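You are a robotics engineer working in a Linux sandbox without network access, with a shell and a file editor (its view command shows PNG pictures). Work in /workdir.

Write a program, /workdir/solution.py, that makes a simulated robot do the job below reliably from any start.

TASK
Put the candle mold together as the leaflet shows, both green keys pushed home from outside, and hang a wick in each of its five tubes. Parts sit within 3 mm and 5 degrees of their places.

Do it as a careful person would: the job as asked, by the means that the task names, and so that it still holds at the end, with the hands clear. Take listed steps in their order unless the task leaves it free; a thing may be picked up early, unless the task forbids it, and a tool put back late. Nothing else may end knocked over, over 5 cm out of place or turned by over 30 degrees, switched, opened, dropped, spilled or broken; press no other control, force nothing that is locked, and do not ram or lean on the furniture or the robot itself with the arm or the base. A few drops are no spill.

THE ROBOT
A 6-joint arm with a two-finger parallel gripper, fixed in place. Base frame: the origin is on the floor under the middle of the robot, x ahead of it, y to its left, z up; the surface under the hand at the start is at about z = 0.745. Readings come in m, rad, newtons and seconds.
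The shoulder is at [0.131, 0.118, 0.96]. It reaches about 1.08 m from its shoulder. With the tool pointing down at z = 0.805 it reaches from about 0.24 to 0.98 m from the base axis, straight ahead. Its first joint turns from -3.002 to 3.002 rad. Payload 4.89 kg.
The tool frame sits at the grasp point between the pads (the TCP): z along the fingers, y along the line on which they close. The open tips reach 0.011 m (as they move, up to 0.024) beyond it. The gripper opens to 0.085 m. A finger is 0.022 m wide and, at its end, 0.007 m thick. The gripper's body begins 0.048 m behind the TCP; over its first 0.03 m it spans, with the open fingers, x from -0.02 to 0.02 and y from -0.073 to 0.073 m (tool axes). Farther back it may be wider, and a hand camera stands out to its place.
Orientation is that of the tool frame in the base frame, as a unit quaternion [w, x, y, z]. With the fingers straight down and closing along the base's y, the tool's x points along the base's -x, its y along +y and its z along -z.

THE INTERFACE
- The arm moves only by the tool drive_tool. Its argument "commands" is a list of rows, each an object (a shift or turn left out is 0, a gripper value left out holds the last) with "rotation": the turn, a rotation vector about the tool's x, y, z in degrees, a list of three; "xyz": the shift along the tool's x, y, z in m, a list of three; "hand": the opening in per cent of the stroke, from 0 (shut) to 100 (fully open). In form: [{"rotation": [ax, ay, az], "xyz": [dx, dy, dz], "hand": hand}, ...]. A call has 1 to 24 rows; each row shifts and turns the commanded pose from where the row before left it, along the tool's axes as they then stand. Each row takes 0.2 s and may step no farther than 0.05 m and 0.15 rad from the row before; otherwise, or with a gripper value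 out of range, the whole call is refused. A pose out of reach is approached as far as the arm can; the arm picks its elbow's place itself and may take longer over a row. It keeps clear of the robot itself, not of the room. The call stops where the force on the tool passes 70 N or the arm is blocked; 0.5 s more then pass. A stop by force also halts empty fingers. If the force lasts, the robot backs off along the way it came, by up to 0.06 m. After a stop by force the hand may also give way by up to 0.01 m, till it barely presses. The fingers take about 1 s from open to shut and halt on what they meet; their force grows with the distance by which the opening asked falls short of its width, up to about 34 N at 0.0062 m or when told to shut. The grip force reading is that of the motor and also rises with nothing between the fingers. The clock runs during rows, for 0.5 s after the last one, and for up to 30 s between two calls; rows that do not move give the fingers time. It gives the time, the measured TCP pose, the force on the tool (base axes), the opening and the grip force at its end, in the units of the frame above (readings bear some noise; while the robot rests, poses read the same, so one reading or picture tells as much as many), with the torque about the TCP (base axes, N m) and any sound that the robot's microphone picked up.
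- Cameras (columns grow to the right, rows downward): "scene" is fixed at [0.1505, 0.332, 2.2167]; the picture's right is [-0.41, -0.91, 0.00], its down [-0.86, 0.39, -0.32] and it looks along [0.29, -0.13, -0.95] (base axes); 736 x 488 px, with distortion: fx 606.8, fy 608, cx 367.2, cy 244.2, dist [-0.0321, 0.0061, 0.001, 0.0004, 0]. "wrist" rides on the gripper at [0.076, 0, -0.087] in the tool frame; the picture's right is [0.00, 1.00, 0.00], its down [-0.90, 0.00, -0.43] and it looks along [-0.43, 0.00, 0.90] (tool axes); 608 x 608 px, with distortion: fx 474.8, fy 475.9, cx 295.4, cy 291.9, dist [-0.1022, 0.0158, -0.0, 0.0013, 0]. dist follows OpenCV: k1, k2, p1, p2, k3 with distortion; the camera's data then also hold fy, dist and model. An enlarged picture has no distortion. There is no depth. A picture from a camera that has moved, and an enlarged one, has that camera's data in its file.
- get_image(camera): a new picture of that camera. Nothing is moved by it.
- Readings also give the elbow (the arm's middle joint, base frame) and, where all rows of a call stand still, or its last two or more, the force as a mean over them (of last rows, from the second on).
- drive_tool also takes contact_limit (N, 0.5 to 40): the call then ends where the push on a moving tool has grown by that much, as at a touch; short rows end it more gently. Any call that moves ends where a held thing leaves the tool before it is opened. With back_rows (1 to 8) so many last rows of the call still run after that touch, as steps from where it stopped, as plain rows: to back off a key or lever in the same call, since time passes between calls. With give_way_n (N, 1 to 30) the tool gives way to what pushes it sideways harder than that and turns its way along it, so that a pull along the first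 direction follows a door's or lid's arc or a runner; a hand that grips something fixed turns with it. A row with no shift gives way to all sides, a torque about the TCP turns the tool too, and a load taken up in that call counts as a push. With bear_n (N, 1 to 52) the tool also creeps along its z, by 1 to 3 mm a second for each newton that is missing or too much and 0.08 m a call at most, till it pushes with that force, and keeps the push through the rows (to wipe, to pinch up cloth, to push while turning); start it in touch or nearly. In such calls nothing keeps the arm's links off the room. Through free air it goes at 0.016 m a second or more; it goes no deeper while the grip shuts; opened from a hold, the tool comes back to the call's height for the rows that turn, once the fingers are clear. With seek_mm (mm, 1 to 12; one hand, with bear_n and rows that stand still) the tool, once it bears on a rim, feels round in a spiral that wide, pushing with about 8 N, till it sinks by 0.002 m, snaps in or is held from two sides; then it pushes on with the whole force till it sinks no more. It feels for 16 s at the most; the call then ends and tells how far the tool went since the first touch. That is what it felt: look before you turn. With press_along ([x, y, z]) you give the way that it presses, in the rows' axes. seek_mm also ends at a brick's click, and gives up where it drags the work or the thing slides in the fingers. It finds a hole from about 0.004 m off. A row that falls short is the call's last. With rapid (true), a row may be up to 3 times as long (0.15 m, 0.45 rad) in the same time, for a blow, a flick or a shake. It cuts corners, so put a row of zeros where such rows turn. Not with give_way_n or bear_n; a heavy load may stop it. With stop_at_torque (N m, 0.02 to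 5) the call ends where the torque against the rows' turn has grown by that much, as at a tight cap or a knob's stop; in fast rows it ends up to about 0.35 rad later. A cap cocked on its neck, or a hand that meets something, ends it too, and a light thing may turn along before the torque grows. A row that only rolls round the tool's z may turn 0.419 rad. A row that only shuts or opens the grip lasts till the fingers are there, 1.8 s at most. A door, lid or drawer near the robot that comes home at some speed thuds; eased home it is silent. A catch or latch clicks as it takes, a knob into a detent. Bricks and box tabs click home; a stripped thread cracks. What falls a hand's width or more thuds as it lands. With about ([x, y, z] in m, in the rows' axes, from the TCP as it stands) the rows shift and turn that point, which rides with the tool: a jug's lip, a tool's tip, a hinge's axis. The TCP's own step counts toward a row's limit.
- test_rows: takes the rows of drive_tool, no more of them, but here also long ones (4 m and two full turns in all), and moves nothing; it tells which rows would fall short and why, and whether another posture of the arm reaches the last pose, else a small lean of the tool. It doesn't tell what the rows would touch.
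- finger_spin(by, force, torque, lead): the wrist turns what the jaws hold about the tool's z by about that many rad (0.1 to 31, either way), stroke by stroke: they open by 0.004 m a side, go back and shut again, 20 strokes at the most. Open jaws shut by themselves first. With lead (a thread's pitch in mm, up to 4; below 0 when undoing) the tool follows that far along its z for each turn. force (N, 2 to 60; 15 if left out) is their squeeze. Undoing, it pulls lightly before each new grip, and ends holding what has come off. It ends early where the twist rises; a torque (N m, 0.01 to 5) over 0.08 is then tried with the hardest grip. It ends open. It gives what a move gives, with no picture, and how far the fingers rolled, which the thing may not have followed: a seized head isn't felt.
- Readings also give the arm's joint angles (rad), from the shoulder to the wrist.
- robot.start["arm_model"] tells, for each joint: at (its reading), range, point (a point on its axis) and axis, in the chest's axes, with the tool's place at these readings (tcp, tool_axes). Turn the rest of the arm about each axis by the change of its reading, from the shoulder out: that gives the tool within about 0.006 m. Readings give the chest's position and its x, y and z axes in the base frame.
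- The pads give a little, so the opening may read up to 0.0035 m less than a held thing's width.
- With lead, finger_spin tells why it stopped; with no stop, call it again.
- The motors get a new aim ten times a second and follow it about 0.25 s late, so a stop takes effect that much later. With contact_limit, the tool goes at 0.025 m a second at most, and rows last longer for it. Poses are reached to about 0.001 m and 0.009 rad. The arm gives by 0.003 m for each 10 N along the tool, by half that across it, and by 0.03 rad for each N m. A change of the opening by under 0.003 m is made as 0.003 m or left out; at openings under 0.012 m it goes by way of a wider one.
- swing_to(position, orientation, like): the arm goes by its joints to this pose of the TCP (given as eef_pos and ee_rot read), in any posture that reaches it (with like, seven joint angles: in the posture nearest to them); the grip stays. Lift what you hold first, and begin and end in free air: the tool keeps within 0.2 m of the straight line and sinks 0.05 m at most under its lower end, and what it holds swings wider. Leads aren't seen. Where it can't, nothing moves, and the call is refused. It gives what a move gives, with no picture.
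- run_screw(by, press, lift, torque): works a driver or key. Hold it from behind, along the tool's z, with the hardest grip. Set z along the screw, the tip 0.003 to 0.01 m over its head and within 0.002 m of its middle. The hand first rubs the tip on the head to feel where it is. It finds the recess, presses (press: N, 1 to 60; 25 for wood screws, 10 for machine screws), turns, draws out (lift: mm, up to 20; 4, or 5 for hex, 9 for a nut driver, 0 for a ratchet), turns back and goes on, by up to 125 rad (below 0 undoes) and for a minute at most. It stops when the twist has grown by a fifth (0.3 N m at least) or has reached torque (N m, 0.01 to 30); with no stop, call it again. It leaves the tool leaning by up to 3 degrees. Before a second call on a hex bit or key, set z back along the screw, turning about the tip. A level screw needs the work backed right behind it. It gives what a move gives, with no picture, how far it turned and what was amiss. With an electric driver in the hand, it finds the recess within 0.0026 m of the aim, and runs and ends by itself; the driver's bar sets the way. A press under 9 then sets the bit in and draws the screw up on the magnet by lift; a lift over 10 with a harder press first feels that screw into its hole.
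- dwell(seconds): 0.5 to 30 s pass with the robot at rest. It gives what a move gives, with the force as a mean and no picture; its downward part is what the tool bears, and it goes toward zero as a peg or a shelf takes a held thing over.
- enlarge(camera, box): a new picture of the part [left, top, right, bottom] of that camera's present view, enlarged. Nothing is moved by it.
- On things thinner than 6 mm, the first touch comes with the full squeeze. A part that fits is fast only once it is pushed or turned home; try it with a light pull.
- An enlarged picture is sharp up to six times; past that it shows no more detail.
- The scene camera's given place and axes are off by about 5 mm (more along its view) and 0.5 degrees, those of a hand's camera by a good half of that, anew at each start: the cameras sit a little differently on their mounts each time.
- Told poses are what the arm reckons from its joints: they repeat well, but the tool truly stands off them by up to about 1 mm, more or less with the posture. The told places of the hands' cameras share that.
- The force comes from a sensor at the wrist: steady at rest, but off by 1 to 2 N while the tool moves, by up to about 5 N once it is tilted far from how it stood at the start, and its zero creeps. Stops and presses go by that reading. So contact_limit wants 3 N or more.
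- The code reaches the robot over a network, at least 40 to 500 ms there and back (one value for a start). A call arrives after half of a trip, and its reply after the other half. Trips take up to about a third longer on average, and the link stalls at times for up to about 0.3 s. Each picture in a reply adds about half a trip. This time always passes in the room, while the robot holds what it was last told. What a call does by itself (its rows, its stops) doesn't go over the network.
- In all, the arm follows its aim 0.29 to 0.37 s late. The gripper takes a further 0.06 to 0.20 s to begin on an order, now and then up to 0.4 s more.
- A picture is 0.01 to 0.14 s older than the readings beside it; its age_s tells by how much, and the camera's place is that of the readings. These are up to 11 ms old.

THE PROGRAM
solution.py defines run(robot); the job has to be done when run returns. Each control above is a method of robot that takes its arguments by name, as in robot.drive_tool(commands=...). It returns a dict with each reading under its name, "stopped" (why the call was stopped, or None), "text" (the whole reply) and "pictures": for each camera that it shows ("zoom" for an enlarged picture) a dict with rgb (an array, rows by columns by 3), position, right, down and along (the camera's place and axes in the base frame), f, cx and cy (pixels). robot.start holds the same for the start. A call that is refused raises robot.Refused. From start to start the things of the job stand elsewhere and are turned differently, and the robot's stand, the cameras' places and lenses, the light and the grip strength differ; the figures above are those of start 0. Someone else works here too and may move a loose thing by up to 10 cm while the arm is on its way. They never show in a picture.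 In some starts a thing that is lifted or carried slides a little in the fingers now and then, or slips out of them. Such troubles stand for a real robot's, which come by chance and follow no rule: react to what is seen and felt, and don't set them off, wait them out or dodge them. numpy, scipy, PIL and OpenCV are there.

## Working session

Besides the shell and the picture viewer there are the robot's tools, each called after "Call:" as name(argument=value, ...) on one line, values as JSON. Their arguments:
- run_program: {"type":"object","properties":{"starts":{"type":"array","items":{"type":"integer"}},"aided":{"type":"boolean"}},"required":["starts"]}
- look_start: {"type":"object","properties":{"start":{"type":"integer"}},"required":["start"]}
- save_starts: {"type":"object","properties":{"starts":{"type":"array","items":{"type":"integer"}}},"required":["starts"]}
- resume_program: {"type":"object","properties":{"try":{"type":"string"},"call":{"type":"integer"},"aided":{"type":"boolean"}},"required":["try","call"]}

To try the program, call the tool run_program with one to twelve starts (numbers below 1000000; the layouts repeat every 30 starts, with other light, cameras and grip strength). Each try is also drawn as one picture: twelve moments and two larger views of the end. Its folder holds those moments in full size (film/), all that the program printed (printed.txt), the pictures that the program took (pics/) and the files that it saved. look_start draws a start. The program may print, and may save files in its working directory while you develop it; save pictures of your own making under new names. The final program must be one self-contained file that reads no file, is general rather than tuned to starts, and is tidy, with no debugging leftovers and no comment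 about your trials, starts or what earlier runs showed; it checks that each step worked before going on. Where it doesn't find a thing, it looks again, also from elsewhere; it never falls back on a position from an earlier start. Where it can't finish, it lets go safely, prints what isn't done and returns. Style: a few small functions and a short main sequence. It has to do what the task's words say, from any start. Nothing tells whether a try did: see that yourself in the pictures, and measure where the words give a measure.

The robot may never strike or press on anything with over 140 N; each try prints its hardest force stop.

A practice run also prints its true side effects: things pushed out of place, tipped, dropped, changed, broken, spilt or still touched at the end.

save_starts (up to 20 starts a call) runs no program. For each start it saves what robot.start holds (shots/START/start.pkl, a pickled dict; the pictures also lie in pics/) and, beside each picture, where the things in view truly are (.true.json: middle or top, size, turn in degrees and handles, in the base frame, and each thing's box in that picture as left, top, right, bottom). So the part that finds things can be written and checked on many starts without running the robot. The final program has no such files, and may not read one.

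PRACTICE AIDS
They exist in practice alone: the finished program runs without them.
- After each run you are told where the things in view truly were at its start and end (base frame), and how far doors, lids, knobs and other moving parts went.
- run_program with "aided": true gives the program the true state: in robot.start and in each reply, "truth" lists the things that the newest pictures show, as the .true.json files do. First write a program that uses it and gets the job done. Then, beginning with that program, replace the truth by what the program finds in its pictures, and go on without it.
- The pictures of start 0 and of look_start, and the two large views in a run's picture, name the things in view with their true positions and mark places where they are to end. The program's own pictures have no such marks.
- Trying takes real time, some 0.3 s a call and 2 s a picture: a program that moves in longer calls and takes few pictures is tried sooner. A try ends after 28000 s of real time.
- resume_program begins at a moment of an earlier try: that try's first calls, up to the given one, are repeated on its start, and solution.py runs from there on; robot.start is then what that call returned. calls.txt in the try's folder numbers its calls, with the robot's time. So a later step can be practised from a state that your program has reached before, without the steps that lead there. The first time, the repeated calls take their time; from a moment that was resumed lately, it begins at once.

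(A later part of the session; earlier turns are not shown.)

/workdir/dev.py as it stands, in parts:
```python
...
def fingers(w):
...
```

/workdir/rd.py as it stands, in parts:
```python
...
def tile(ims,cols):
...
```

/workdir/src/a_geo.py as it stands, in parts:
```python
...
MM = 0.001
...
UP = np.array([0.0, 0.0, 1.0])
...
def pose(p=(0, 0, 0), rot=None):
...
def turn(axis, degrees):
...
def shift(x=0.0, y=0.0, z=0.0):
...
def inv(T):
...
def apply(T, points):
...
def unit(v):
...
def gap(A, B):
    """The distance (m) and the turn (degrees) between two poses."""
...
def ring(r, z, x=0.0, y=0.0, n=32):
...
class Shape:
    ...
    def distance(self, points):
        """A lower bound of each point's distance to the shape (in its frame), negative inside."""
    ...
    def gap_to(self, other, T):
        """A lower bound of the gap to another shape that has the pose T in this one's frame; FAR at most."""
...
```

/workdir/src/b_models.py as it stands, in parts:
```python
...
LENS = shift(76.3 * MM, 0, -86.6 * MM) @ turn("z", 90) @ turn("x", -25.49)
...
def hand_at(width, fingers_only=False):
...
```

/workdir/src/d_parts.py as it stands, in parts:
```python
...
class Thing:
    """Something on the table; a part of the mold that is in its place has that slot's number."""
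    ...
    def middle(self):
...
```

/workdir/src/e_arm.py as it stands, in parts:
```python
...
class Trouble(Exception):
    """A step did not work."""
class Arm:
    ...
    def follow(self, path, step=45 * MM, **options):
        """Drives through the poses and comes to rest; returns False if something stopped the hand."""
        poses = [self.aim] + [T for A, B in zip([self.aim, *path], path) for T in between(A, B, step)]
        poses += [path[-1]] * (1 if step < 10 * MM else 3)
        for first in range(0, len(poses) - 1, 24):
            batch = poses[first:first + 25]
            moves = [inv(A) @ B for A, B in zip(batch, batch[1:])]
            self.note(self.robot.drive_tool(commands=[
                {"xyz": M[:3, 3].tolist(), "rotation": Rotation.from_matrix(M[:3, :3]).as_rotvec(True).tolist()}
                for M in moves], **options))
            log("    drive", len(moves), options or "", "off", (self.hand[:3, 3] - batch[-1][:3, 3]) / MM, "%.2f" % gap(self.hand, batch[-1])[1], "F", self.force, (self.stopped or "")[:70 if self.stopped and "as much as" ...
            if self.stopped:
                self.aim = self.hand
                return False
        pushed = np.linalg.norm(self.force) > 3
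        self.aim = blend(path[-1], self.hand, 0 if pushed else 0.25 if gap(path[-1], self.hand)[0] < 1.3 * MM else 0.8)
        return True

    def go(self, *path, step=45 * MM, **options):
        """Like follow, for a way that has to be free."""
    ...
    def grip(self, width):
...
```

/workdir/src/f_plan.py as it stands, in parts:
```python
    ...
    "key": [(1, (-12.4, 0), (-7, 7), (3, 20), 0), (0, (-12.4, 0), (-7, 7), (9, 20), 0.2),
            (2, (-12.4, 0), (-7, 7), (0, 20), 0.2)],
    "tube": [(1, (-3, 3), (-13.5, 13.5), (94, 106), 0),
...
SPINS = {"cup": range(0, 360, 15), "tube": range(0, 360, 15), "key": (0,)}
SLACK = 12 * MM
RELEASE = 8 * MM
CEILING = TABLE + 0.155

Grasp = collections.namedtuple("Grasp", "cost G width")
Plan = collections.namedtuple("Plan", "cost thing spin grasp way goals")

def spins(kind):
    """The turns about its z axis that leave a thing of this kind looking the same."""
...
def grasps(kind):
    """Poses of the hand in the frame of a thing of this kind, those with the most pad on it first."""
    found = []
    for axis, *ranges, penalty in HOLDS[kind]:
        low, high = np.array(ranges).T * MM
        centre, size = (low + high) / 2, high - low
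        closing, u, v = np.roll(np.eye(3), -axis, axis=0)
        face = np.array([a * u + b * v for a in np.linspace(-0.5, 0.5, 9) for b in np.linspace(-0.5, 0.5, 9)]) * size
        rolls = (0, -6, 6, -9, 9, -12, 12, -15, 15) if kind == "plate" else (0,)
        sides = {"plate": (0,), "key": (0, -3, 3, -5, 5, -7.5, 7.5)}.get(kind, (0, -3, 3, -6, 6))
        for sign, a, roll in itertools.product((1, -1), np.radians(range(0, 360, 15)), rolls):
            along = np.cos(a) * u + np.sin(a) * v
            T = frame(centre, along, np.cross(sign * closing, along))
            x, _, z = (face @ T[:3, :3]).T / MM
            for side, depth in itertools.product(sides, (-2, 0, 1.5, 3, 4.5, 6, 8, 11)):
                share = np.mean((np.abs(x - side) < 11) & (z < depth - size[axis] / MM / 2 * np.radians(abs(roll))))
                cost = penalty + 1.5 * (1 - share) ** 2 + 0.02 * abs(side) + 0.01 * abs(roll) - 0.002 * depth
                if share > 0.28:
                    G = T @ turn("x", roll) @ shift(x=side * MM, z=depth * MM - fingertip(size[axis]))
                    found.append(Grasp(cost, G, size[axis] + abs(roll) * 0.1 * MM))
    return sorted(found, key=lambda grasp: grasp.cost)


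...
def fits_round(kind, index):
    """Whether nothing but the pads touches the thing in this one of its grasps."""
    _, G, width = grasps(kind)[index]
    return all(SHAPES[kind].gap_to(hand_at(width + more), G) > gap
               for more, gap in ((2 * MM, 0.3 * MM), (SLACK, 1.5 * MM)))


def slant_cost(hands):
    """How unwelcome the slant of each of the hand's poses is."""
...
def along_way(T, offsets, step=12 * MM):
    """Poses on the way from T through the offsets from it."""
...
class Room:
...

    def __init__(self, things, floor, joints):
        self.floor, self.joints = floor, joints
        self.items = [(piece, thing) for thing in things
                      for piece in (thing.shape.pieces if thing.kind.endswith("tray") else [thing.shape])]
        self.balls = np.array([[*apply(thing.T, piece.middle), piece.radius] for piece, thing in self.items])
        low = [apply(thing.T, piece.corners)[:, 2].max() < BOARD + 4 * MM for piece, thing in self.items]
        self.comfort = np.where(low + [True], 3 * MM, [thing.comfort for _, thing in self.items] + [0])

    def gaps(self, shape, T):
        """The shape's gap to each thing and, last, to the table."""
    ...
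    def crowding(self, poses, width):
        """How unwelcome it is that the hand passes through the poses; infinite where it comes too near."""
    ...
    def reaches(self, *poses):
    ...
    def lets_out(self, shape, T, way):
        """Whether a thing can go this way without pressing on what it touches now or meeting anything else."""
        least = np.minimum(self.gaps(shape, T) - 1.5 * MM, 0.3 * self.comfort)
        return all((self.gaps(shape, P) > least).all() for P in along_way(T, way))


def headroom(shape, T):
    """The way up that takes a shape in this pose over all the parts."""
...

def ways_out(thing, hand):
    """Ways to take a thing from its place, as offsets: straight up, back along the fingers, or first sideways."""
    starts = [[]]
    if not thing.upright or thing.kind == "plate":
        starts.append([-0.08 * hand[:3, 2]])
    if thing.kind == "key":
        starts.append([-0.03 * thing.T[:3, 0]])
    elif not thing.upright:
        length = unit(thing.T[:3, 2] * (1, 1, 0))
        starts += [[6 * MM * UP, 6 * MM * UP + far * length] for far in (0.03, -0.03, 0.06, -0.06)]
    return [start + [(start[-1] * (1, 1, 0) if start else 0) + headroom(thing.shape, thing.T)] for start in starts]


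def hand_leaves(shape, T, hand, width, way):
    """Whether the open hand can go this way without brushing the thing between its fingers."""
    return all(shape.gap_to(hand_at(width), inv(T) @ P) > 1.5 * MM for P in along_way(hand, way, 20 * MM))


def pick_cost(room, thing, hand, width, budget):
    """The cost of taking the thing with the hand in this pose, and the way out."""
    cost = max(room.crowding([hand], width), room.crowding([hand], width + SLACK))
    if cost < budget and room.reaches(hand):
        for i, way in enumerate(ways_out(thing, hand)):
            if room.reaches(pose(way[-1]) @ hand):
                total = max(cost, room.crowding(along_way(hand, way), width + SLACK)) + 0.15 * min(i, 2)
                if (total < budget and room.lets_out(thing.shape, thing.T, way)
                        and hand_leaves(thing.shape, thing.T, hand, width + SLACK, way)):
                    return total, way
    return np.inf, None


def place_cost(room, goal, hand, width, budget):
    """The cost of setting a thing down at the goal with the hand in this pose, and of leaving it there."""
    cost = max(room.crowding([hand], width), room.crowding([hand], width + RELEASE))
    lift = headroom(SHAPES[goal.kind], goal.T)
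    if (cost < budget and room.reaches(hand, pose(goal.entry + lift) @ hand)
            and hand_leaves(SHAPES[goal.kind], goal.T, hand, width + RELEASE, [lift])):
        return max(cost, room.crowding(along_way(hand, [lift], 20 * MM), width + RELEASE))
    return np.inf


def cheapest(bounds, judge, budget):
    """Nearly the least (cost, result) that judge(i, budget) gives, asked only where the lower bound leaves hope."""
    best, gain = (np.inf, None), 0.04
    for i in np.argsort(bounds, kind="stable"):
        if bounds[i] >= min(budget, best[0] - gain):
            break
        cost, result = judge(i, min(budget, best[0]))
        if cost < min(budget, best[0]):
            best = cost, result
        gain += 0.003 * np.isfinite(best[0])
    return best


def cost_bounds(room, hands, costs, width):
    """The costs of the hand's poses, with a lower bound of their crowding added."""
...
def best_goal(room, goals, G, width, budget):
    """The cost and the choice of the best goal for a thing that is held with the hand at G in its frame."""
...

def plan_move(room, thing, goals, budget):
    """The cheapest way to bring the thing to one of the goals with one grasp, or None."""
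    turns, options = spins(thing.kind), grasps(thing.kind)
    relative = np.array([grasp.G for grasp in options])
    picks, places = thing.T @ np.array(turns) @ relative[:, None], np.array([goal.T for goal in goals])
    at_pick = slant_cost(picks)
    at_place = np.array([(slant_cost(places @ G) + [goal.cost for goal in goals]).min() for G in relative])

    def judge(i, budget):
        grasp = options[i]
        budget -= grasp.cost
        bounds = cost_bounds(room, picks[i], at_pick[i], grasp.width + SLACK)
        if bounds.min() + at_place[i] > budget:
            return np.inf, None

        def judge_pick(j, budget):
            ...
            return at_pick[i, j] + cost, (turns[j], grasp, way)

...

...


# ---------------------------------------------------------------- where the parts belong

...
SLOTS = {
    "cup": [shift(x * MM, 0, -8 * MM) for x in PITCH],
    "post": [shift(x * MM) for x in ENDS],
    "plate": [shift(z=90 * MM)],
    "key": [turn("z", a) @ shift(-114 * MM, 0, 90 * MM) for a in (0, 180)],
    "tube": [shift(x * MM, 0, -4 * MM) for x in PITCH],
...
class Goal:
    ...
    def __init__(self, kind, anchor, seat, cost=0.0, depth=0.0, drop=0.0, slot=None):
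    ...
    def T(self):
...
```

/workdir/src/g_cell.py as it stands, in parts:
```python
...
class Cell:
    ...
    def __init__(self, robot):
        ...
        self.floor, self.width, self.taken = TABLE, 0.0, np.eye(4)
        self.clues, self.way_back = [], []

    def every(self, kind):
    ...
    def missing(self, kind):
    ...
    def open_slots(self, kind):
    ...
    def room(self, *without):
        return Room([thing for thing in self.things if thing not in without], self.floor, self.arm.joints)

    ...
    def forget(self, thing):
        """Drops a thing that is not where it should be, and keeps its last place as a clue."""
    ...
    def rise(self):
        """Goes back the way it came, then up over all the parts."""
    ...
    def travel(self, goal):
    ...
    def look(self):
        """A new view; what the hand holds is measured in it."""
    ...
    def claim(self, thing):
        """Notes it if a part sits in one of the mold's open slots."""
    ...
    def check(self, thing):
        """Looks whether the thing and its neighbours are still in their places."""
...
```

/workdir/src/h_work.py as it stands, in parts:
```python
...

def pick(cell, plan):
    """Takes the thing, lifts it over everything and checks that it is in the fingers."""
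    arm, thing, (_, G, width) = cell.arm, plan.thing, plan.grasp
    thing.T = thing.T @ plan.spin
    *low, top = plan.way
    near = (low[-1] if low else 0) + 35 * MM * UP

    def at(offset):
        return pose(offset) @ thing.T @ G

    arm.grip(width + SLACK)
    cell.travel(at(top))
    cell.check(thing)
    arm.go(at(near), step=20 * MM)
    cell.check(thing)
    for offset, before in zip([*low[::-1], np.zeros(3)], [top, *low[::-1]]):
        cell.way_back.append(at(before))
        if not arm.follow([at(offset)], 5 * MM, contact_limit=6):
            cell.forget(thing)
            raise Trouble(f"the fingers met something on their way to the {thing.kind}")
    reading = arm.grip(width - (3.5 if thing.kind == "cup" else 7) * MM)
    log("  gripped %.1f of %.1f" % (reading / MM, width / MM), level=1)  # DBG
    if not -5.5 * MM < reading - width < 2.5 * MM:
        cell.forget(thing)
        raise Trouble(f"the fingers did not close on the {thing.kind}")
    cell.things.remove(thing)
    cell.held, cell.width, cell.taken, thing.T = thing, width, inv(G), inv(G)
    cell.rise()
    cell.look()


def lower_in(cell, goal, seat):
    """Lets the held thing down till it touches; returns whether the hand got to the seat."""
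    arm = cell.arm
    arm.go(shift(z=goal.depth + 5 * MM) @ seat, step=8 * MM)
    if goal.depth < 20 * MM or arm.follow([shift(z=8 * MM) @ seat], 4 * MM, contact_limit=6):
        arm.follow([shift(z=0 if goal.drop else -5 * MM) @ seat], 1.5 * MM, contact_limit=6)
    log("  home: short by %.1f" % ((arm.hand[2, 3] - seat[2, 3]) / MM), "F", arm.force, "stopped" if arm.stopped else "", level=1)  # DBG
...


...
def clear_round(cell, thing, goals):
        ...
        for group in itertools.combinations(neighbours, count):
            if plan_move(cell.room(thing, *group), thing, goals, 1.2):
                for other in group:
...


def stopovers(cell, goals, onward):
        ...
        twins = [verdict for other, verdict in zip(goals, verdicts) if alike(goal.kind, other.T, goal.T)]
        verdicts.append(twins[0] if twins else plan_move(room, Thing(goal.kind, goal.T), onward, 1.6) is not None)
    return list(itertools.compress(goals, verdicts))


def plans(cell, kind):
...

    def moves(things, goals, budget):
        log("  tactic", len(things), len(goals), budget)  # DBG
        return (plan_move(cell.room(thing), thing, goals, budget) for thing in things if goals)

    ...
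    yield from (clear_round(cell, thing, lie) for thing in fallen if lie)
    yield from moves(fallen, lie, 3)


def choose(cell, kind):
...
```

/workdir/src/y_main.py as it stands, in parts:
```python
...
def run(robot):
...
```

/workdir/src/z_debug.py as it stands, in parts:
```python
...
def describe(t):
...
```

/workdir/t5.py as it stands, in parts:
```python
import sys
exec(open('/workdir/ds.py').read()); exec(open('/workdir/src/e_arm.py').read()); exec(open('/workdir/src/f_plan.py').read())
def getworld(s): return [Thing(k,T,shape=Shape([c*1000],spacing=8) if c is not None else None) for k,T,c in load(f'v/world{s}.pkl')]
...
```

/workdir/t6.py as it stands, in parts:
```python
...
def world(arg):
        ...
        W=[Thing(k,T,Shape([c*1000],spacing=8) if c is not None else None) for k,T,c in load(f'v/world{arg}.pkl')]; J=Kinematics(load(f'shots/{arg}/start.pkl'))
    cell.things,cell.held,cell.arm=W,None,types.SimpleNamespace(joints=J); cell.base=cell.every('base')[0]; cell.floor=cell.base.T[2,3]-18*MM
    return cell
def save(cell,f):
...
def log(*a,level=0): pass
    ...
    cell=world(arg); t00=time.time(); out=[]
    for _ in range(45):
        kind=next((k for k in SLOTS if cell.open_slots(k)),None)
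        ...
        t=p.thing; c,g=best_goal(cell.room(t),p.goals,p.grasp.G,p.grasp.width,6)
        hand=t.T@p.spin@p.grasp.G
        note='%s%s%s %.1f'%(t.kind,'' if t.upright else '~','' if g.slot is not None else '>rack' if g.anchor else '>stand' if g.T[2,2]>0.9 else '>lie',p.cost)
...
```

```bash
cd /workdir && cp -r src v/src_016 && python3 - <<'E'
import re
def sub(f,a,b,n=1):
    s=open(f).read(); assert s.count(a)>=1,(f,a); open(f,'w').write(s.replace(a,b) if n==0 else s.replace(a,b,n))
F='src/e_arm.py'
sub(F,"""        poses += [path[-1]] * (1 if step < 10 * MM else 3)
""","""        poses += [path[-1]] * (1 if step < 10 * MM else 3)
        force = self.force
""")
sub(F,"pushed = np.linalg.norm(self.force) > 3","pushed = np.linalg.norm(self.force - force) > 3")

F='src/f_plan.py'
sub(F,"""            (2, (-12.4, 0), (-7, 7), (0, 20), 0.2)],""","""            (2, (-12.4, 0), (-7, 7), (0, 20), 0.2), (0, (-12.4, 22), (-2, 2), (0.5, 6), 1),
            *[(axis, (4, 20), (-4, 4), (0.2, 8.3), 0.7) for axis in (1, 2)]],""")
sub(F,"""SLACK = 12 * MM
""","""SKEWS = {"key": (0, -15, 15, -30, 30, -42, 42), "post": (0, -12, 12), "wick": (0, -15, 15), "tube": (0, -12, 12)}
SLACK = 12 * MM
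""")
sub(F,'''Grasp = collections.namedtuple("Grasp", "cost G width")
Plan = collections.namedtuple("Plan", "cost thing spin grasp way goals")''','''Grasp = collections.namedtuple("Grasp", "cost G width centre")
Plan = collections.namedtuple("Plan", "cost thing grasp pinch opening way goals")''')
sub(F,"""                    found.append(Grasp(cost, G, size[axis] + abs(roll) * 0.1 * MM))""",
"""                    end_on = kind == "post" and abs(unit(apply(G, LENS[:3, 3]) - centre)[2]) > 0.93
                    found.append(Grasp(cost + 0.3 * end_on, G, size[axis] + abs(roll) * 0.1 * MM, centre))""")
sub(F,"    _, G, width = grasps(kind)[index]","    _, G, width, _ = grasps(kind)[index]")
sub(F,"""    def __init__(self, things, floor, joints):
        self.floor, self.joints = floor, joints
""","""    def __init__(self, things, floor, joints, snags):
        self.floor, self.joints, self.snags = floor, joints, snags
""")
sub(F,"""        least = np.minimum(self.gaps(shape, T) - 1.5 * MM, 0.3 * self.comfort)
        return all((self.gaps(shape, P) > least).all() for P in along_way(T, way))
""","""        now = self.gaps(shape, T)
        least = np.where(self.soft & (now < 0), -1, np.minimum(now - 1.5 * MM, 0.3 * self.comfort))
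        return all((self.gaps(shape, P) > least).all() for P in along_way(T, way))

    def sunk(self, shape, T):
        \"\"\"Whether a thing sits in a hole.\"\"\"
        return self.gaps(shape, T)[~self.soft].min() < -3.5 * MM

    def snagged(self, hand):
        \"\"\"Whether a grasp with about this pose of the hand has failed before.\"\"\"
        return any(distance < 5 * MM and rotation < 12 for distance, rotation in (gap(hand, T) for T in self.snags))
""")
sub(F,"""[thing.comfort for _, thing in self.items] + [0])
""","""[thing.comfort for _, thing in self.items] + [0])
        self.soft = np.array([thing.kind == "cloth" for _, thing in self.items] + [False])
""")
s=open(F).read()
a=s.index("def ways_out("); b=s.index("def hand_leaves(")
s=s[:a]+'''def ways_out(room, thing):
    """Ways to take a thing from its place, as offsets: straight up or, where that is barred, first sideways."""
    lift, hop = headroom(thing.shape, thing.T), 6 * MM * UP
    if room.lets_out(thing.shape, thing.T, [lift]):
        return [[lift]]
    ways = ([hop, hop + side, side + lift] for far in (0.025, 0.05, 0.08) for side in ring(far, 0, n=16))
    return list(itertools.islice((way for way in ways if room.lets_out(thing.shape, thing.T, way)), 4))


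'''+s[b:]
a=s.index("def pick_cost("); b=s.index("def place_cost(")
s=s[:a]+'''def pick_cost(room, thing, hand, width, opening, ways, budget):
    """The cost of taking the thing with the hand in this pose, and the way out: one of the given ways,
    or back along the fingers."""
    cost = max(room.crowding([hand], width), room.crowding([hand], opening))
    if cost < budget and not room.snagged(hand) and room.reaches(hand):
        back = -0.08 * hand[:3, 2]
        for way in [*ways, [back, back * (1, 1, 0) + headroom(thing.shape, thing.T)]]:
            total = max(cost, room.crowding(along_way(hand, way), opening)) + 0.15 * (len(way) - 1)
            if (total < budget and room.reaches(pose(way[-1]) @ hand)
                    and hand_leaves(thing.shape, thing.T, hand, opening, way)
                    and (len(way) != 2 or not room.sunk(thing.shape, thing.T) and room.lets_out(thing.shape, thing.T, way))):
                return total, way
    return np.inf, None


'''+s[b:]
a=s.index("def plan_move("); b=s.index("# ---------------------------------------------------------------- where the parts belong")
s=s[:a]+'''def pinches(thing, skews):
    """The hand's poses for each of the thing's grasps: every spin of it, turned by every skew (degrees)
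    about the vertical. The closing fingers straighten a thing that they meet askew."""
    options = grasps(thing.kind)
    spun = thing.T @ np.array(spins(thing.kind))
    hands = spun @ np.array([grasp.G for grasp in options])[:, None]
    pivots = np.tile(np.eye(4), (*hands.shape[:2], 1, 1))
    pivots[..., 3] = np.einsum("jab,ib->ija", spun, np.array([[*grasp.centre, 1] for grasp in options]))
    return np.hstack([pivots @ turn("z", skew) @ (2 * np.eye(4) - pivots) @ hands for skew in skews])


def least_opening(thing, hand, width):
    """The narrowest opening with which the fingers safely pass the thing."""
    openings = (opening for opening in width + np.arange(6, 28, 3) * MM
                if thing.shape.gap_to(hand_at(opening), inv(thing.T) @ hand) > 2.2 * MM)
    return next(openings, width + SLACK)


def plan_move(room, thing, goals, budget, tight=False):
    """The cheapest way to bring the thing to one of the goals with one grasp, or None.
    In a tight spot the fingers open less and may meet the thing askew."""
    options, ways = grasps(thing.kind), ways_out(room, thing)
    skews = SKEWS.get(thing.kind, (0,)) if tight and thing.looks != "mouth" else (0,)
    picks, places = pinches(thing, skews), np.array([goal.T for goal in goals])
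    at_pick = slant_cost(picks) + 0.01 * np.repeat(np.abs(skews), len(spins(thing.kind)))
    at_place = np.array([(slant_cost(places @ grasp.G) + [goal.cost for goal in goals]).min() for grasp in options])

    def judge(i, budget):
        grasp = options[i]
        budget -= grasp.cost
        bounds = cost_bounds(room, picks[i], at_pick[i], grasp.width + SLACK / (2 if tight else 1))
        if bounds.min() + at_place[i] > budget:
            return np.inf, None

        def judge_pick(j, budget):
            opening = least_opening(thing, picks[i, j], grasp.width) if tight else grasp.width + SLACK
            cost, way = pick_cost(room, thing, picks[i, j], grasp.width, opening, ways, budget - at_pick[i, j])
            return at_pick[i, j] + cost, (grasp, inv(thing.T) @ picks[i, j], opening, way)

        pick, choice = cheapest(bounds, judge_pick, budget - at_place[i])
        if choice is None or not fits_round(thing.kind, i):
            return np.inf, None
        return grasp.cost + pick + best_goal(room, goals, grasp.G, grasp.width, budget - pick)[0], choice

    cost, choice = cheapest([grasp.cost for grasp in options] + at_pick.min(1) + at_place, judge, budget)
    return Plan(cost, thing, *choice, goals) if cost < budget else None


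'''+s[b:]
open(F,'w').write(s)

F='src/g_cell.py'
sub(F,"self.clues, self.way_back = [], []","self.clues, self.snags, self.way_back = [], [], []")
sub(F,"self.floor, self.arm.joints)","self.floor, self.arm.joints, self.snags)")

F='src/h_work.py'
s=open(F).read()
a=s.index("def pick("); b=s.index("def lower_in(")
s=s[:a]+'''def pick(cell, plan):
    """Takes the thing, lifts it over everything and checks that it is in the fingers."""
    arm, thing, (_, G, width, _) = cell.arm, plan.thing, plan.grasp
    *low, top = plan.way
    near = (low[-1] if low else 0) + 35 * MM * UP

    def at(offset):
        return pose(offset) @ thing.T @ plan.pinch

    def give_up(reason):
        cell.snags.append(at(np.zeros(3)))
        cell.forget(thing)
        raise Trouble(f"the fingers {reason} the {thing.kind}")

    cell.opening = plan.opening
    arm.grip(plan.opening)
    cell.travel(at(top))
    cell.check(thing)
    arm.go(at(near), step=20 * MM)
    cell.check(thing)
    for offset, before in zip([*low[::-1], np.zeros(3)], [top, *low[::-1]]):
        cell.way_back.append(at(before))
        if not arm.follow([at(offset)], 5 * MM, contact_limit=6):
            give_up("met something on their way to")
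    x, _, z = (inv(arm.hand) @ at(np.zeros(3)))[:3, 3]
    reading = arm.grip(width - (3.5 if thing.kind == "cup" else 7) * MM)
    log("  gripped %.1f of %.1f, off %.1f %.1f" % (reading / MM, width / MM, x / MM, z / MM), level=1)  # DBG
    if not -5.5 * MM < reading - width < 2.5 * MM:
        give_up("did not close on")
    cell.things.remove(thing)
    thing.T = cell.taken = shift(x, 0, z) @ inv(G)
    cell.held, cell.width = thing, width
    cell.rise()
    cell.look()


'''+s[b:]
s=s.replace('''    def moves(things, goals, budget):
        log("  tactic", len(things), len(goals), budget)  # DBG
        return (plan_move(cell.room(thing), thing, goals, budget) for thing in things if goals)''','''    def moves(things, goals, budget, tight=False):
        log("  tactic", len(things), len(goals), budget, tight)  # DBG
        return (plan_move(cell.room(thing), thing, goals, budget, tight) for thing in things if goals)''')
s=s.replace('''    yield from moves(fallen, lie, 3)
''','''    yield from moves(fallen, lie, 3)
    yield from moves(unsettled, stand + lie if kind != "plate" else home, 5, tight=True)
''')
open(F,'w').write(s)
s=open('t6.py').read().replace("hand=t.T@p.spin@p.grasp.G","hand=t.T@p.pinch").replace("cell.things,cell.held,cell.arm=","cell.snags=[]; cell.things,cell.held,cell.arm=")
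open('t6.py','w').write(s)
E
export OMP_NUM_THREADS=1 OPENBLAS_NUM_THREADS=1; sed -i "s/for _ in range(45):/for _ in range(int(os.environ.get('N',45))):/" t6.py; (N=4 timeout 560 python3 t6.py v:fail_0 v:fail_12 016_start16:end > v/o1.txt 2>&1 &); N=4 timeout 560 python3 t6.py v:fail_1 016_start26:end v:fail_19; sleep 10; cat v/o1.txt
```

```text
v:fail_1 67s: post~>lie 0.8 (25s), post~ 1.0 s45, plate 1.4, key>stand 0.3 (37s)
016_start26:end 108s: key~>lie 1.6 (73s), key~>stand 1.4 s45 (32s), key 0.3, tube 0.1
v:fail_19 32s: post~>lie 0.5 (24s), post~ 1.0 s45, plate 1.2 w2, key 0.3
v:fail_0 89s: tube~>lie 1.5 s21 w3 (86s), tube~ 1.1 s44, wick 0.2, wick 0.1
v:fail_12 87s: key~>lie 1.4 (61s), key~>stand 1.4 s45 (23s), key 0.3, tube 0.3
016_start16:end 32s: key>stand 0.9 (28s), key 0.4, tube 0.1, tube 0.1
```

```bash
cd /workdir && export OMP_NUM_THREADS=1 OPENBLAS_NUM_THREADS=1; cat > t.py <<'E'
exec(open('/workdir/t6.py').read().split("if __name__")[0])
import cProfile,pstats
cell=world(sys.argv[1]); kind=next(k for k in SLOTS if cell.open_slots(k)); t0=time.time()
def log(*a,level=0): print(*a,'%.1f'%(time.time()-t0))
cProfile.run('choose(cell,kind)','v/prof%s'%sys.argv[2]); pstats.Stats('v/prof%s'%sys.argv[2]).sort_stats('cumtime').print_stats(22)
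E
(python3 t.py v:fail_0 1 > v/o1.txt 2>&1 &); python3 t.py 016_start26:end 2 | grep -v "^$" | cut -c1-130 | head -40; sleep 25; grep -v "^$" v/o1.txt | cut -c1-130 | head -40
```

```text
  tactic 1 1 0.5 False 0.0
  tactic 1 1 0.9 False 1.2
  tactic 1 12 1.2 False 46.2
  tactic 1 1 3 False 46.9
  tactic 1 12 3 False 47.7
  tactic 1 36 1.6 False 92.6
  tactic 1 36 3 False 95.1
  tactic 1 48 5 True 98.2
Tue Dec 29 03:20:38 2026    v/prof2
         86319920 function calls (86310642 primitive calls) in 102.589 seconds
   Ordered by: cumulative time
   List reduced from 288 to 22 due to restriction <22>
   ncalls  tottime  percall  cumtime  percall filename:lineno(function)
        1    0.000    0.000  102.594  102.594 {built-in method builtins.exec}
        1    0.000    0.000  102.594  102.594 <string>:1(<module>)
        1    0.000    0.000  102.594  102.594 <string>:220(choose)
       11    0.000    0.000  102.594    9.327 <string>:195(plans)
       56    3.802    0.068  102.514    1.831 <string>:245(plan_move)
        2    0.017    0.009   88.378   44.189 <string>:186(stopovers)
  5152/56    0.157    0.000   71.745    1.281 <string>:195(cheapest)
    21645    0.081    0.000   71.619    0.003 <string>:254(judge)
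     3616    0.029    0.000   55.482    0.015 <string>:261(judge_pick)
     3616    0.065    0.000   54.458    0.015 <string>:170(pick_cost)
    10312    0.169    0.000   28.955    0.003 <string>:117(crowding)
    46324    3.321    0.000   28.438    0.001 <string>:92(gaps)
47082/42908    0.077    0.000   23.571    0.001 {built-in method builtins.all}
   860412   11.450    0.000   22.373    0.000 <string>:67(slant_cost)
    98152    3.754    0.000   20.693    0.000 <string>:139(gap_to)
   401771    3.141    0.000   15.740    0.000 <string>:134(distance)
     5838    0.010    0.000   15.712    0.003 <string>:133(reaches)
    11746    0.021    0.000   15.695    0.001 <string>:134(<genexpr>)
  8218845   14.969    0.000   14.969    0.000 {method 'reduce' of 'numpy.ufunc' objects}
       16    0.003    0.000   14.210    0.888 <string>:203(<genexpr>)
    23185    0.170    0.000   13.496    0.001 <string>:208(cost_bounds)
  tactic 1 72 0.5 False 0.0
  tactic 1 72 1.6 False 1.4
  tactic 1 180 1.2 False 11.6
  tactic 1 72 3 False 14.3
  tactic 1 180 3 False 18.1
  tactic 1 24 1.6 False 57.0
Tue Dec 29 03:20:51 2026    v/prof1
         88592596 function calls (88586765 primitive calls) in 115.031 seconds
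   Ordered by: cumulative time
   List reduced from 291 to 22 due to restriction <22>
   ncalls  tottime  percall  cumtime  percall filename:lineno(function)
        1    0.000    0.000  115.034  115.034 {built-in method builtins.exec}
        1    0.000    0.000  115.034  115.034 <string>:1(<module>)
        1    0.000    0.000  115.034  115.034 <string>:220(choose)
        8    0.000    0.000  115.034   14.379 <string>:195(plans)
       23    3.964    0.172  114.580    4.982 <string>:245(plan_move)
  3050/23    0.158    0.000   94.686    4.117 <string>:195(cheapest)
    19598    0.073    0.000   94.574    0.005 <string>:254(judge)
       12    0.002    0.000   73.547    6.129 <string>:203(<genexpr>)
     5281    0.032    0.000   68.724    0.013 <string>:261(judge_pick)
     5281    0.068    0.000   68.647    0.013 <string>:170(pick_cost)
    57086    4.371    0.000   54.447    0.001 <string>:92(gaps)
    13588    0.224    0.000   53.239    0.004 <string>:117(crowding)
        2    0.017    0.008   41.481   20.740 <string>:186(stopovers)
   191363    6.885    0.000   38.238    0.000 <string>:139(gap_to)
   496429    4.275    0.000   22.774    0.000 <string>:134(distance)
  7052475   21.700    0.000   21.700    0.000 {method 'reduce' of 'numpy.ufunc' objects}
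    20164    0.150    0.000   21.494    0.001 <string>:208(cost_bounds)
    20164    8.868    0.000   21.284    0.001 <string>:101(rough_crowding)
20251/17455    0.029    0.000   14.283    0.001 {built-in method builtins.all}
      566    0.065    0.000   12.538    0.022 <string>:216(best_goal)
     5357    0.020    0.000   10.331    0.002 <string>:133(reaches)
```

```bash
cd /workdir && python3 - <<'E'
def sub(f,a,b,n=1):
    s=open(f).read(); assert s.count(a)>=1,(f,a); open(f,'w').write(s.replace(a,b) if n==0 else s.replace(a,b,n))
F='src/f_plan.py'
sub(F,'''def cheapest(bounds, judge, budget):
    """Nearly the least (cost, result) that judge(i, budget) gives, asked only where the lower bound leaves hope."""
    best, gain = (np.inf, None), 0.04
''','''def cheapest(bounds, judge, budget, gain=0.04):
    """Nearly the least (cost, result) that judge(i, budget) gives, asked only where the lower bound
    leaves hope of the gain."""
    best = np.inf, None
''')
sub(F,"def plan_move(room, thing, goals, budget, tight=False):","def plan_move(room, thing, goals, budget, tight=False, gain=0.04):")
sub(F,"""    at_place = np.array([(slant_cost(places @ grasp.G) + [goal.cost for goal in goals]).min() for grasp in options])
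""","""    holds = np.array([grasp.G for grasp in options])
    at_place = np.min([slant_cost(T @ holds) + goal.cost for T, goal in zip(places, goals)], axis=0)
""")
sub(F,"""    picks, places = pinches(thing, skews), np.array([goal.T for goal in goals])
""","""    picks = pinches(thing, skews)
""")
sub(F,"slant_cost(T @ holds) + goal.cost for T, goal in zip(places, goals)]","slant_cost(goal.T @ holds) + goal.cost for goal in goals]")
sub(F,"at_pick.min(1) + at_place, judge, budget)","at_pick.min(1) + at_place, judge, budget, gain)")
F='src/h_work.py'
sub(F,"plan_move(room, Thing(goal.kind, goal.T), onward, 1.6) is not None)","bool(plan_move(room, Thing(goal.kind, goal.T), onward, 1.6, gain=2)))")
sub(F,"if plan_move(cell.room(thing, *group), thing, goals, 1.2):","if plan_move(cell.room(thing, *group), thing, goals, 1.2, gain=2):")
sub(F,"    cell.opening = plan.opening\n","")
E
cat > t9.py <<'E'
# Monte Carlo: drop a part of the current kind at a random resting place near obstacles; can it be planned home?
exec(open('/workdir/t6.py').read().split("if __name__")[0])
seed=int(sys.argv[1]); rng=np.random.default_rng(seed); kinds=sys.argv[2].split(',')
dumps=[f for f in glob.glob('runs/016_*/s*.pkl') if 'start22' not in f]
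REST={'cup':[('x',0),('x',90),('x',180)],'key':[('x',0),('x',90),('x',-90),('y',-90)],'post':[('y',90),('x',90)],'tube':[('y',88.5)],'wick':[('x',92),('x',-92)],'plate':[('x',0),('x',180)]}
t00=time.time(); n=0
while time.time()-t00<float(sys.argv[3]):
    f=dumps[rng.integers(len(dumps))]; arg=f.split('/')[1]+':'+f.split('/')[2][:-4]; cell=world(arg)
    kind=next((k for k in SLOTS if cell.open_slots(k)),None)
    loose=[t for t in cell.every(kind) if t.loose]
    if kind not in kinds or not loose or any(cell.missing(k) for k in SLOTS) or rng.random()>1/len(SLOTS[kind]): continue
    t=loose[0]; home=t.middle
    for o in loose[1:]: cell.things.remove(o)
    room=cell.room(t)
    for _ in range(500):
        rest=turn('z',rng.uniform(0,360))@turn(*REST[kind][rng.integers(len(REST[kind]))]); u=rng.random()
        p=home*u+cell.base.middle*(1-u)+rng.normal(0,0.09,3); c=apply(rest,t.shape.corners)
        if p[0]<0.4: continue
        for z in (0,0.012,0.018):
            t.T=pose([*(p[:2]-c.mean(0)[:2]),cell.floor+z-c[:,2].min()])@rest
            if room.gaps(t.shape,shift(z=0.001)@t.T).min()>0: break
        else: continue
        under=[(piece.distance(apply(inv(o.T),np.array([[*t.middle[:2],cell.floor+z-0.002]])))[0]) for piece,o in room.items]
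        if z==0 or min(under)<-0.001:
            lf=cell.every('leaflet')
            if lf and apply(inv(lf[0].T),t.middle)[0]>-0.005 and abs(apply(inv(lf[0].T),t.middle)[1])<0.22: continue
            g=room.gaps(t.shape,shift(z=0.001)@t.T)[:-1]
            if ((g>0.0015)&(g<0.02)).any(): break
    t.parked=False; n+=1; name='mc_%d_%d'%(seed,n); save(cell,'v/%s.pkl'%name); out=[]; t0=time.time(); start=describe(t)
    for step in range(6):
        try: p=choose(cell,kind)
        except Trouble: out.append('FAIL'); break
        o=p.thing; c,g=best_goal(cell.room(o),p.goals,p.grasp.G,p.grasp.width,6)
        out.append('%s%s %.1f'%('' if o is t else o.kind,'home' if g.slot is not None else 'rack' if g.anchor else 'stand' if g.T[2,2]>0.9 else 'lie',p.cost))
        o.T=shift(z=-g.drop)@g.T; o.parked=True; cell.claim(o)
        if t.slot is not None: break
    else: out.append('LOOP')
    if t.slot is not None: os.remove('v/%s.pkl'%name)
    print(name,start[:-10],out,'%.0fs'%(time.time()-t0),flush=True)
E
export OMP_NUM_THREADS=1 OPENBLAS_NUM_THREADS=1; (python3 t9.py 1 cup,key,post 1500 > v/o1.txt 2>&1 &); (python3 t9.py 2 tube,wick,plate 1500 > v/o2.txt 2>&1 &); sleep 300; cat v/o1.txt v/o2.txt
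```

```text
mc_1_1 key [619, 118, 770] tilt 90 ['lie 1.3', 'stand 1.4', 'home 0.3'] 84s
mc_1_2 cup [568, 59, 757] tilt 90 ['stand 1.7', 'home 0.1'] 5s
mc_1_3 post [491, 364, 763] tilt 90 ['home 0.9'] 1s
mc_1_4 key [681, 477, 763] tilt 90 ['lie 1.5', 'stand 1.4', 'home 0.3'] 79s
mc_1_5 key [696, 130, 752] tilt 90 ['lie 2.0', 'stand 1.4', 'home 0.3'] 62s
mc_2_1 plate [766, -154, 761] tilt 0 ['FAIL'] 11s
mc_2_2 plate [574, -135, 762] tilt 0 ['home 0.1'] 0s
mc_2_3 tube [624, 209, 757] tilt 89 ['home 1.1'] 3s
mc_2_4 plate [652, -119, 762] tilt 180 ['FAIL'] 4s
mc_2_5 tube [617, 228, 757] tilt 89 ['lie 0.5', 'home 1.1'] 89s
mc_2_6 plate [762, -144, 762] tilt 180 ['FAIL'] 4s
mc_2_7 wick [537, -70, 763] tilt 92 ['FAIL'] 4s
mc_2_8 plate [623, -350, 762] tilt 0 ['FAIL'] 21s
mc_2_9 tube [461, 433, 757] tilt 89 ['home 1.1'] 1s
mc_2_10 wick [647, -244, 763] tilt 92 ['FAIL'] 4s
mc_2_11 plate [734, -231, 762] tilt 180 ['FAIL'] 4s
mc_2_12 plate [545, -273, 762] tilt 180 ['FAIL'] 13s
mc_2_13 wick [553, -215, 763] tilt 92 ['home 1.9'] 1s
mc_2_14 tube [717, 266, 757] tilt 89 ['home 1.1'] 2s
mc_2_15 plate [735, -78, 762] tilt 0 ['FAIL'] 11s
mc_2_16 wick [632, 2, 751] tilt 92 ['home 1.9'] 1s
mc_2_17 tube [526, 140, 759] tilt 89 ['lie 0.2', 'home 1.1'] 32s
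mc_2_18 plate [730, -215, 762] tilt 0 ['FAIL'] 9s
```

```bash
cd /workdir && python3 - <<'E'
import glob,re,collections
S=collections.defaultdict(list)
for f in glob.glob('runs/016_*/log.txt'):
    if 'start22' in f: continue
    for l in open(f):
        m=re.match(r'  inspect (\w+) (\d) (\[.*\])',l)
        if m:
            v=eval(m[3]); S[m[1]].append(max(v) if v else 9)
        m=re.match(r'  (track|held) (\w+) .*score ([\d.]+)',l)
        if m: S[m[1]+' '+m[2]].append(float(m[3]))
for k,v in S.items(): print(k,len(v),sorted(v)[:8],'unseen',v.count(9))
E
cat v/o1.txt v/o2.txt | grep -v "plate" | tail -50
```

```text
track cup 182 [0.11, 0.13, 1.15, 1.19, 1.2, 1.2, 1.21, 1.21] unseen 0
held cup 178 [0.18, 0.23, 0.29, 0.35, 0.41, 0.57, 1.22, 1.24] unseen 0
cup 285 [0.95, 0.96, 0.96, 0.96, 0.96, 0.97, 0.97, 0.97] unseen 80
track post 73 [0.64, 1.08, 1.23, 1.24, 1.25, 1.26, 1.27, 1.28] unseen 0
held post 95 [0.29, 0.39, 0.68, 1.06, 1.15, 1.21, 1.23, 1.23] unseen 0
post 92 [0.97, 1.17, 1.2, 1.21, 1.21, 1.23, 1.23, 1.24] unseen 0
track plate 33 [1.16, 1.16, 1.17, 1.23, 1.24, 1.25, 1.27, 1.28] unseen 0
held plate 44 [0.98, 1.06, 1.07, 1.08, 1.09, 1.09, 1.1, 1.1] unseen 0
plate 35 [1.2, 1.21, 1.22, 1.23, 1.23, 1.24, 1.24, 1.26] unseen 0
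track key 112 [0.14, 1.1, 1.12, 1.2, 1.2, 1.27, 1.27, 1.28] unseen 0
held key 135 [0.4, 0.47, 1.07, 1.07, 1.07, 1.08, 1.08, 1.08] unseen 0
key 48 [1.22, 1.24, 1.26, 1.26, 1.28, 1.28, 1.28, 1.28] unseen 0
track tube 128 [1.12, 1.12, 1.13, 1.13, 1.13, 1.14, 1.14, 1.15] unseen 0
held tube 127 [0.58, 0.71, 0.76, 0.76, 0.77, 0.78, 0.78, 0.79] unseen 0
tube 80 [0.71, 0.85, 0.88, 0.89, 1.03, 1.04, 1.04, 1.06] unseen 0
track wick 122 [0.99, 1.03, 1.04, 1.07, 1.07, 1.07, 1.09, 1.09] unseen 0
held wick 121 [0.33, 1.16, 1.18, 1.18, 1.19, 1.19, 1.2, 1.2] unseen 0
wick 40 [0.89, 1.0, 1.03, 1.03, 1.06, 1.08, 1.1, 1.13] unseen 0
mc_1_1 key [619, 118, 770] tilt 90 ['lie 1.3', 'stand 1.4', 'home 0.3'] 84s
mc_1_2 cup [568, 59, 757] tilt 90 ['stand 1.7', 'home 0.1'] 5s
mc_1_3 post [491, 364, 763] tilt 90 ['home 0.9'] 1s
mc_1_4 key [681, 477, 763] tilt 90 ['lie 1.5', 'stand 1.4', 'home 0.3'] 79s
mc_1_5 key [696, 130, 752] tilt 90 ['lie 2.0', 'stand 1.4', 'home 0.3'] 62s
mc_1_6 key [662, -38, 780] tilt 90 ['lie 1.5', 'stand 1.4', 'home 0.3'] 75s
mc_2_3 tube [624, 209, 757] tilt 89 ['home 1.1'] 3s
mc_2_5 tube [617, 228, 757] tilt 89 ['lie 0.5', 'home 1.1'] 89s
mc_2_7 wick [537, -70, 763] tilt 92 ['FAIL'] 4s
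mc_2_9 tube [461, 433, 757] tilt 89 ['home 1.1'] 1s
mc_2_10 wick [647, -244, 763] tilt 92 ['FAIL'] 4s
mc_2_13 wick [553, -215, 763] tilt 92 ['home 1.9'] 1s
mc_2_14 tube [717, 266, 757] tilt 89 ['home 1.1'] 2s
mc_2_16 wick [632, 2, 751] tilt 92 ['home 1.9'] 1s
mc_2_17 tube [526, 140, 759] tilt 89 ['lie 0.2', 'home 1.1'] 32s
```

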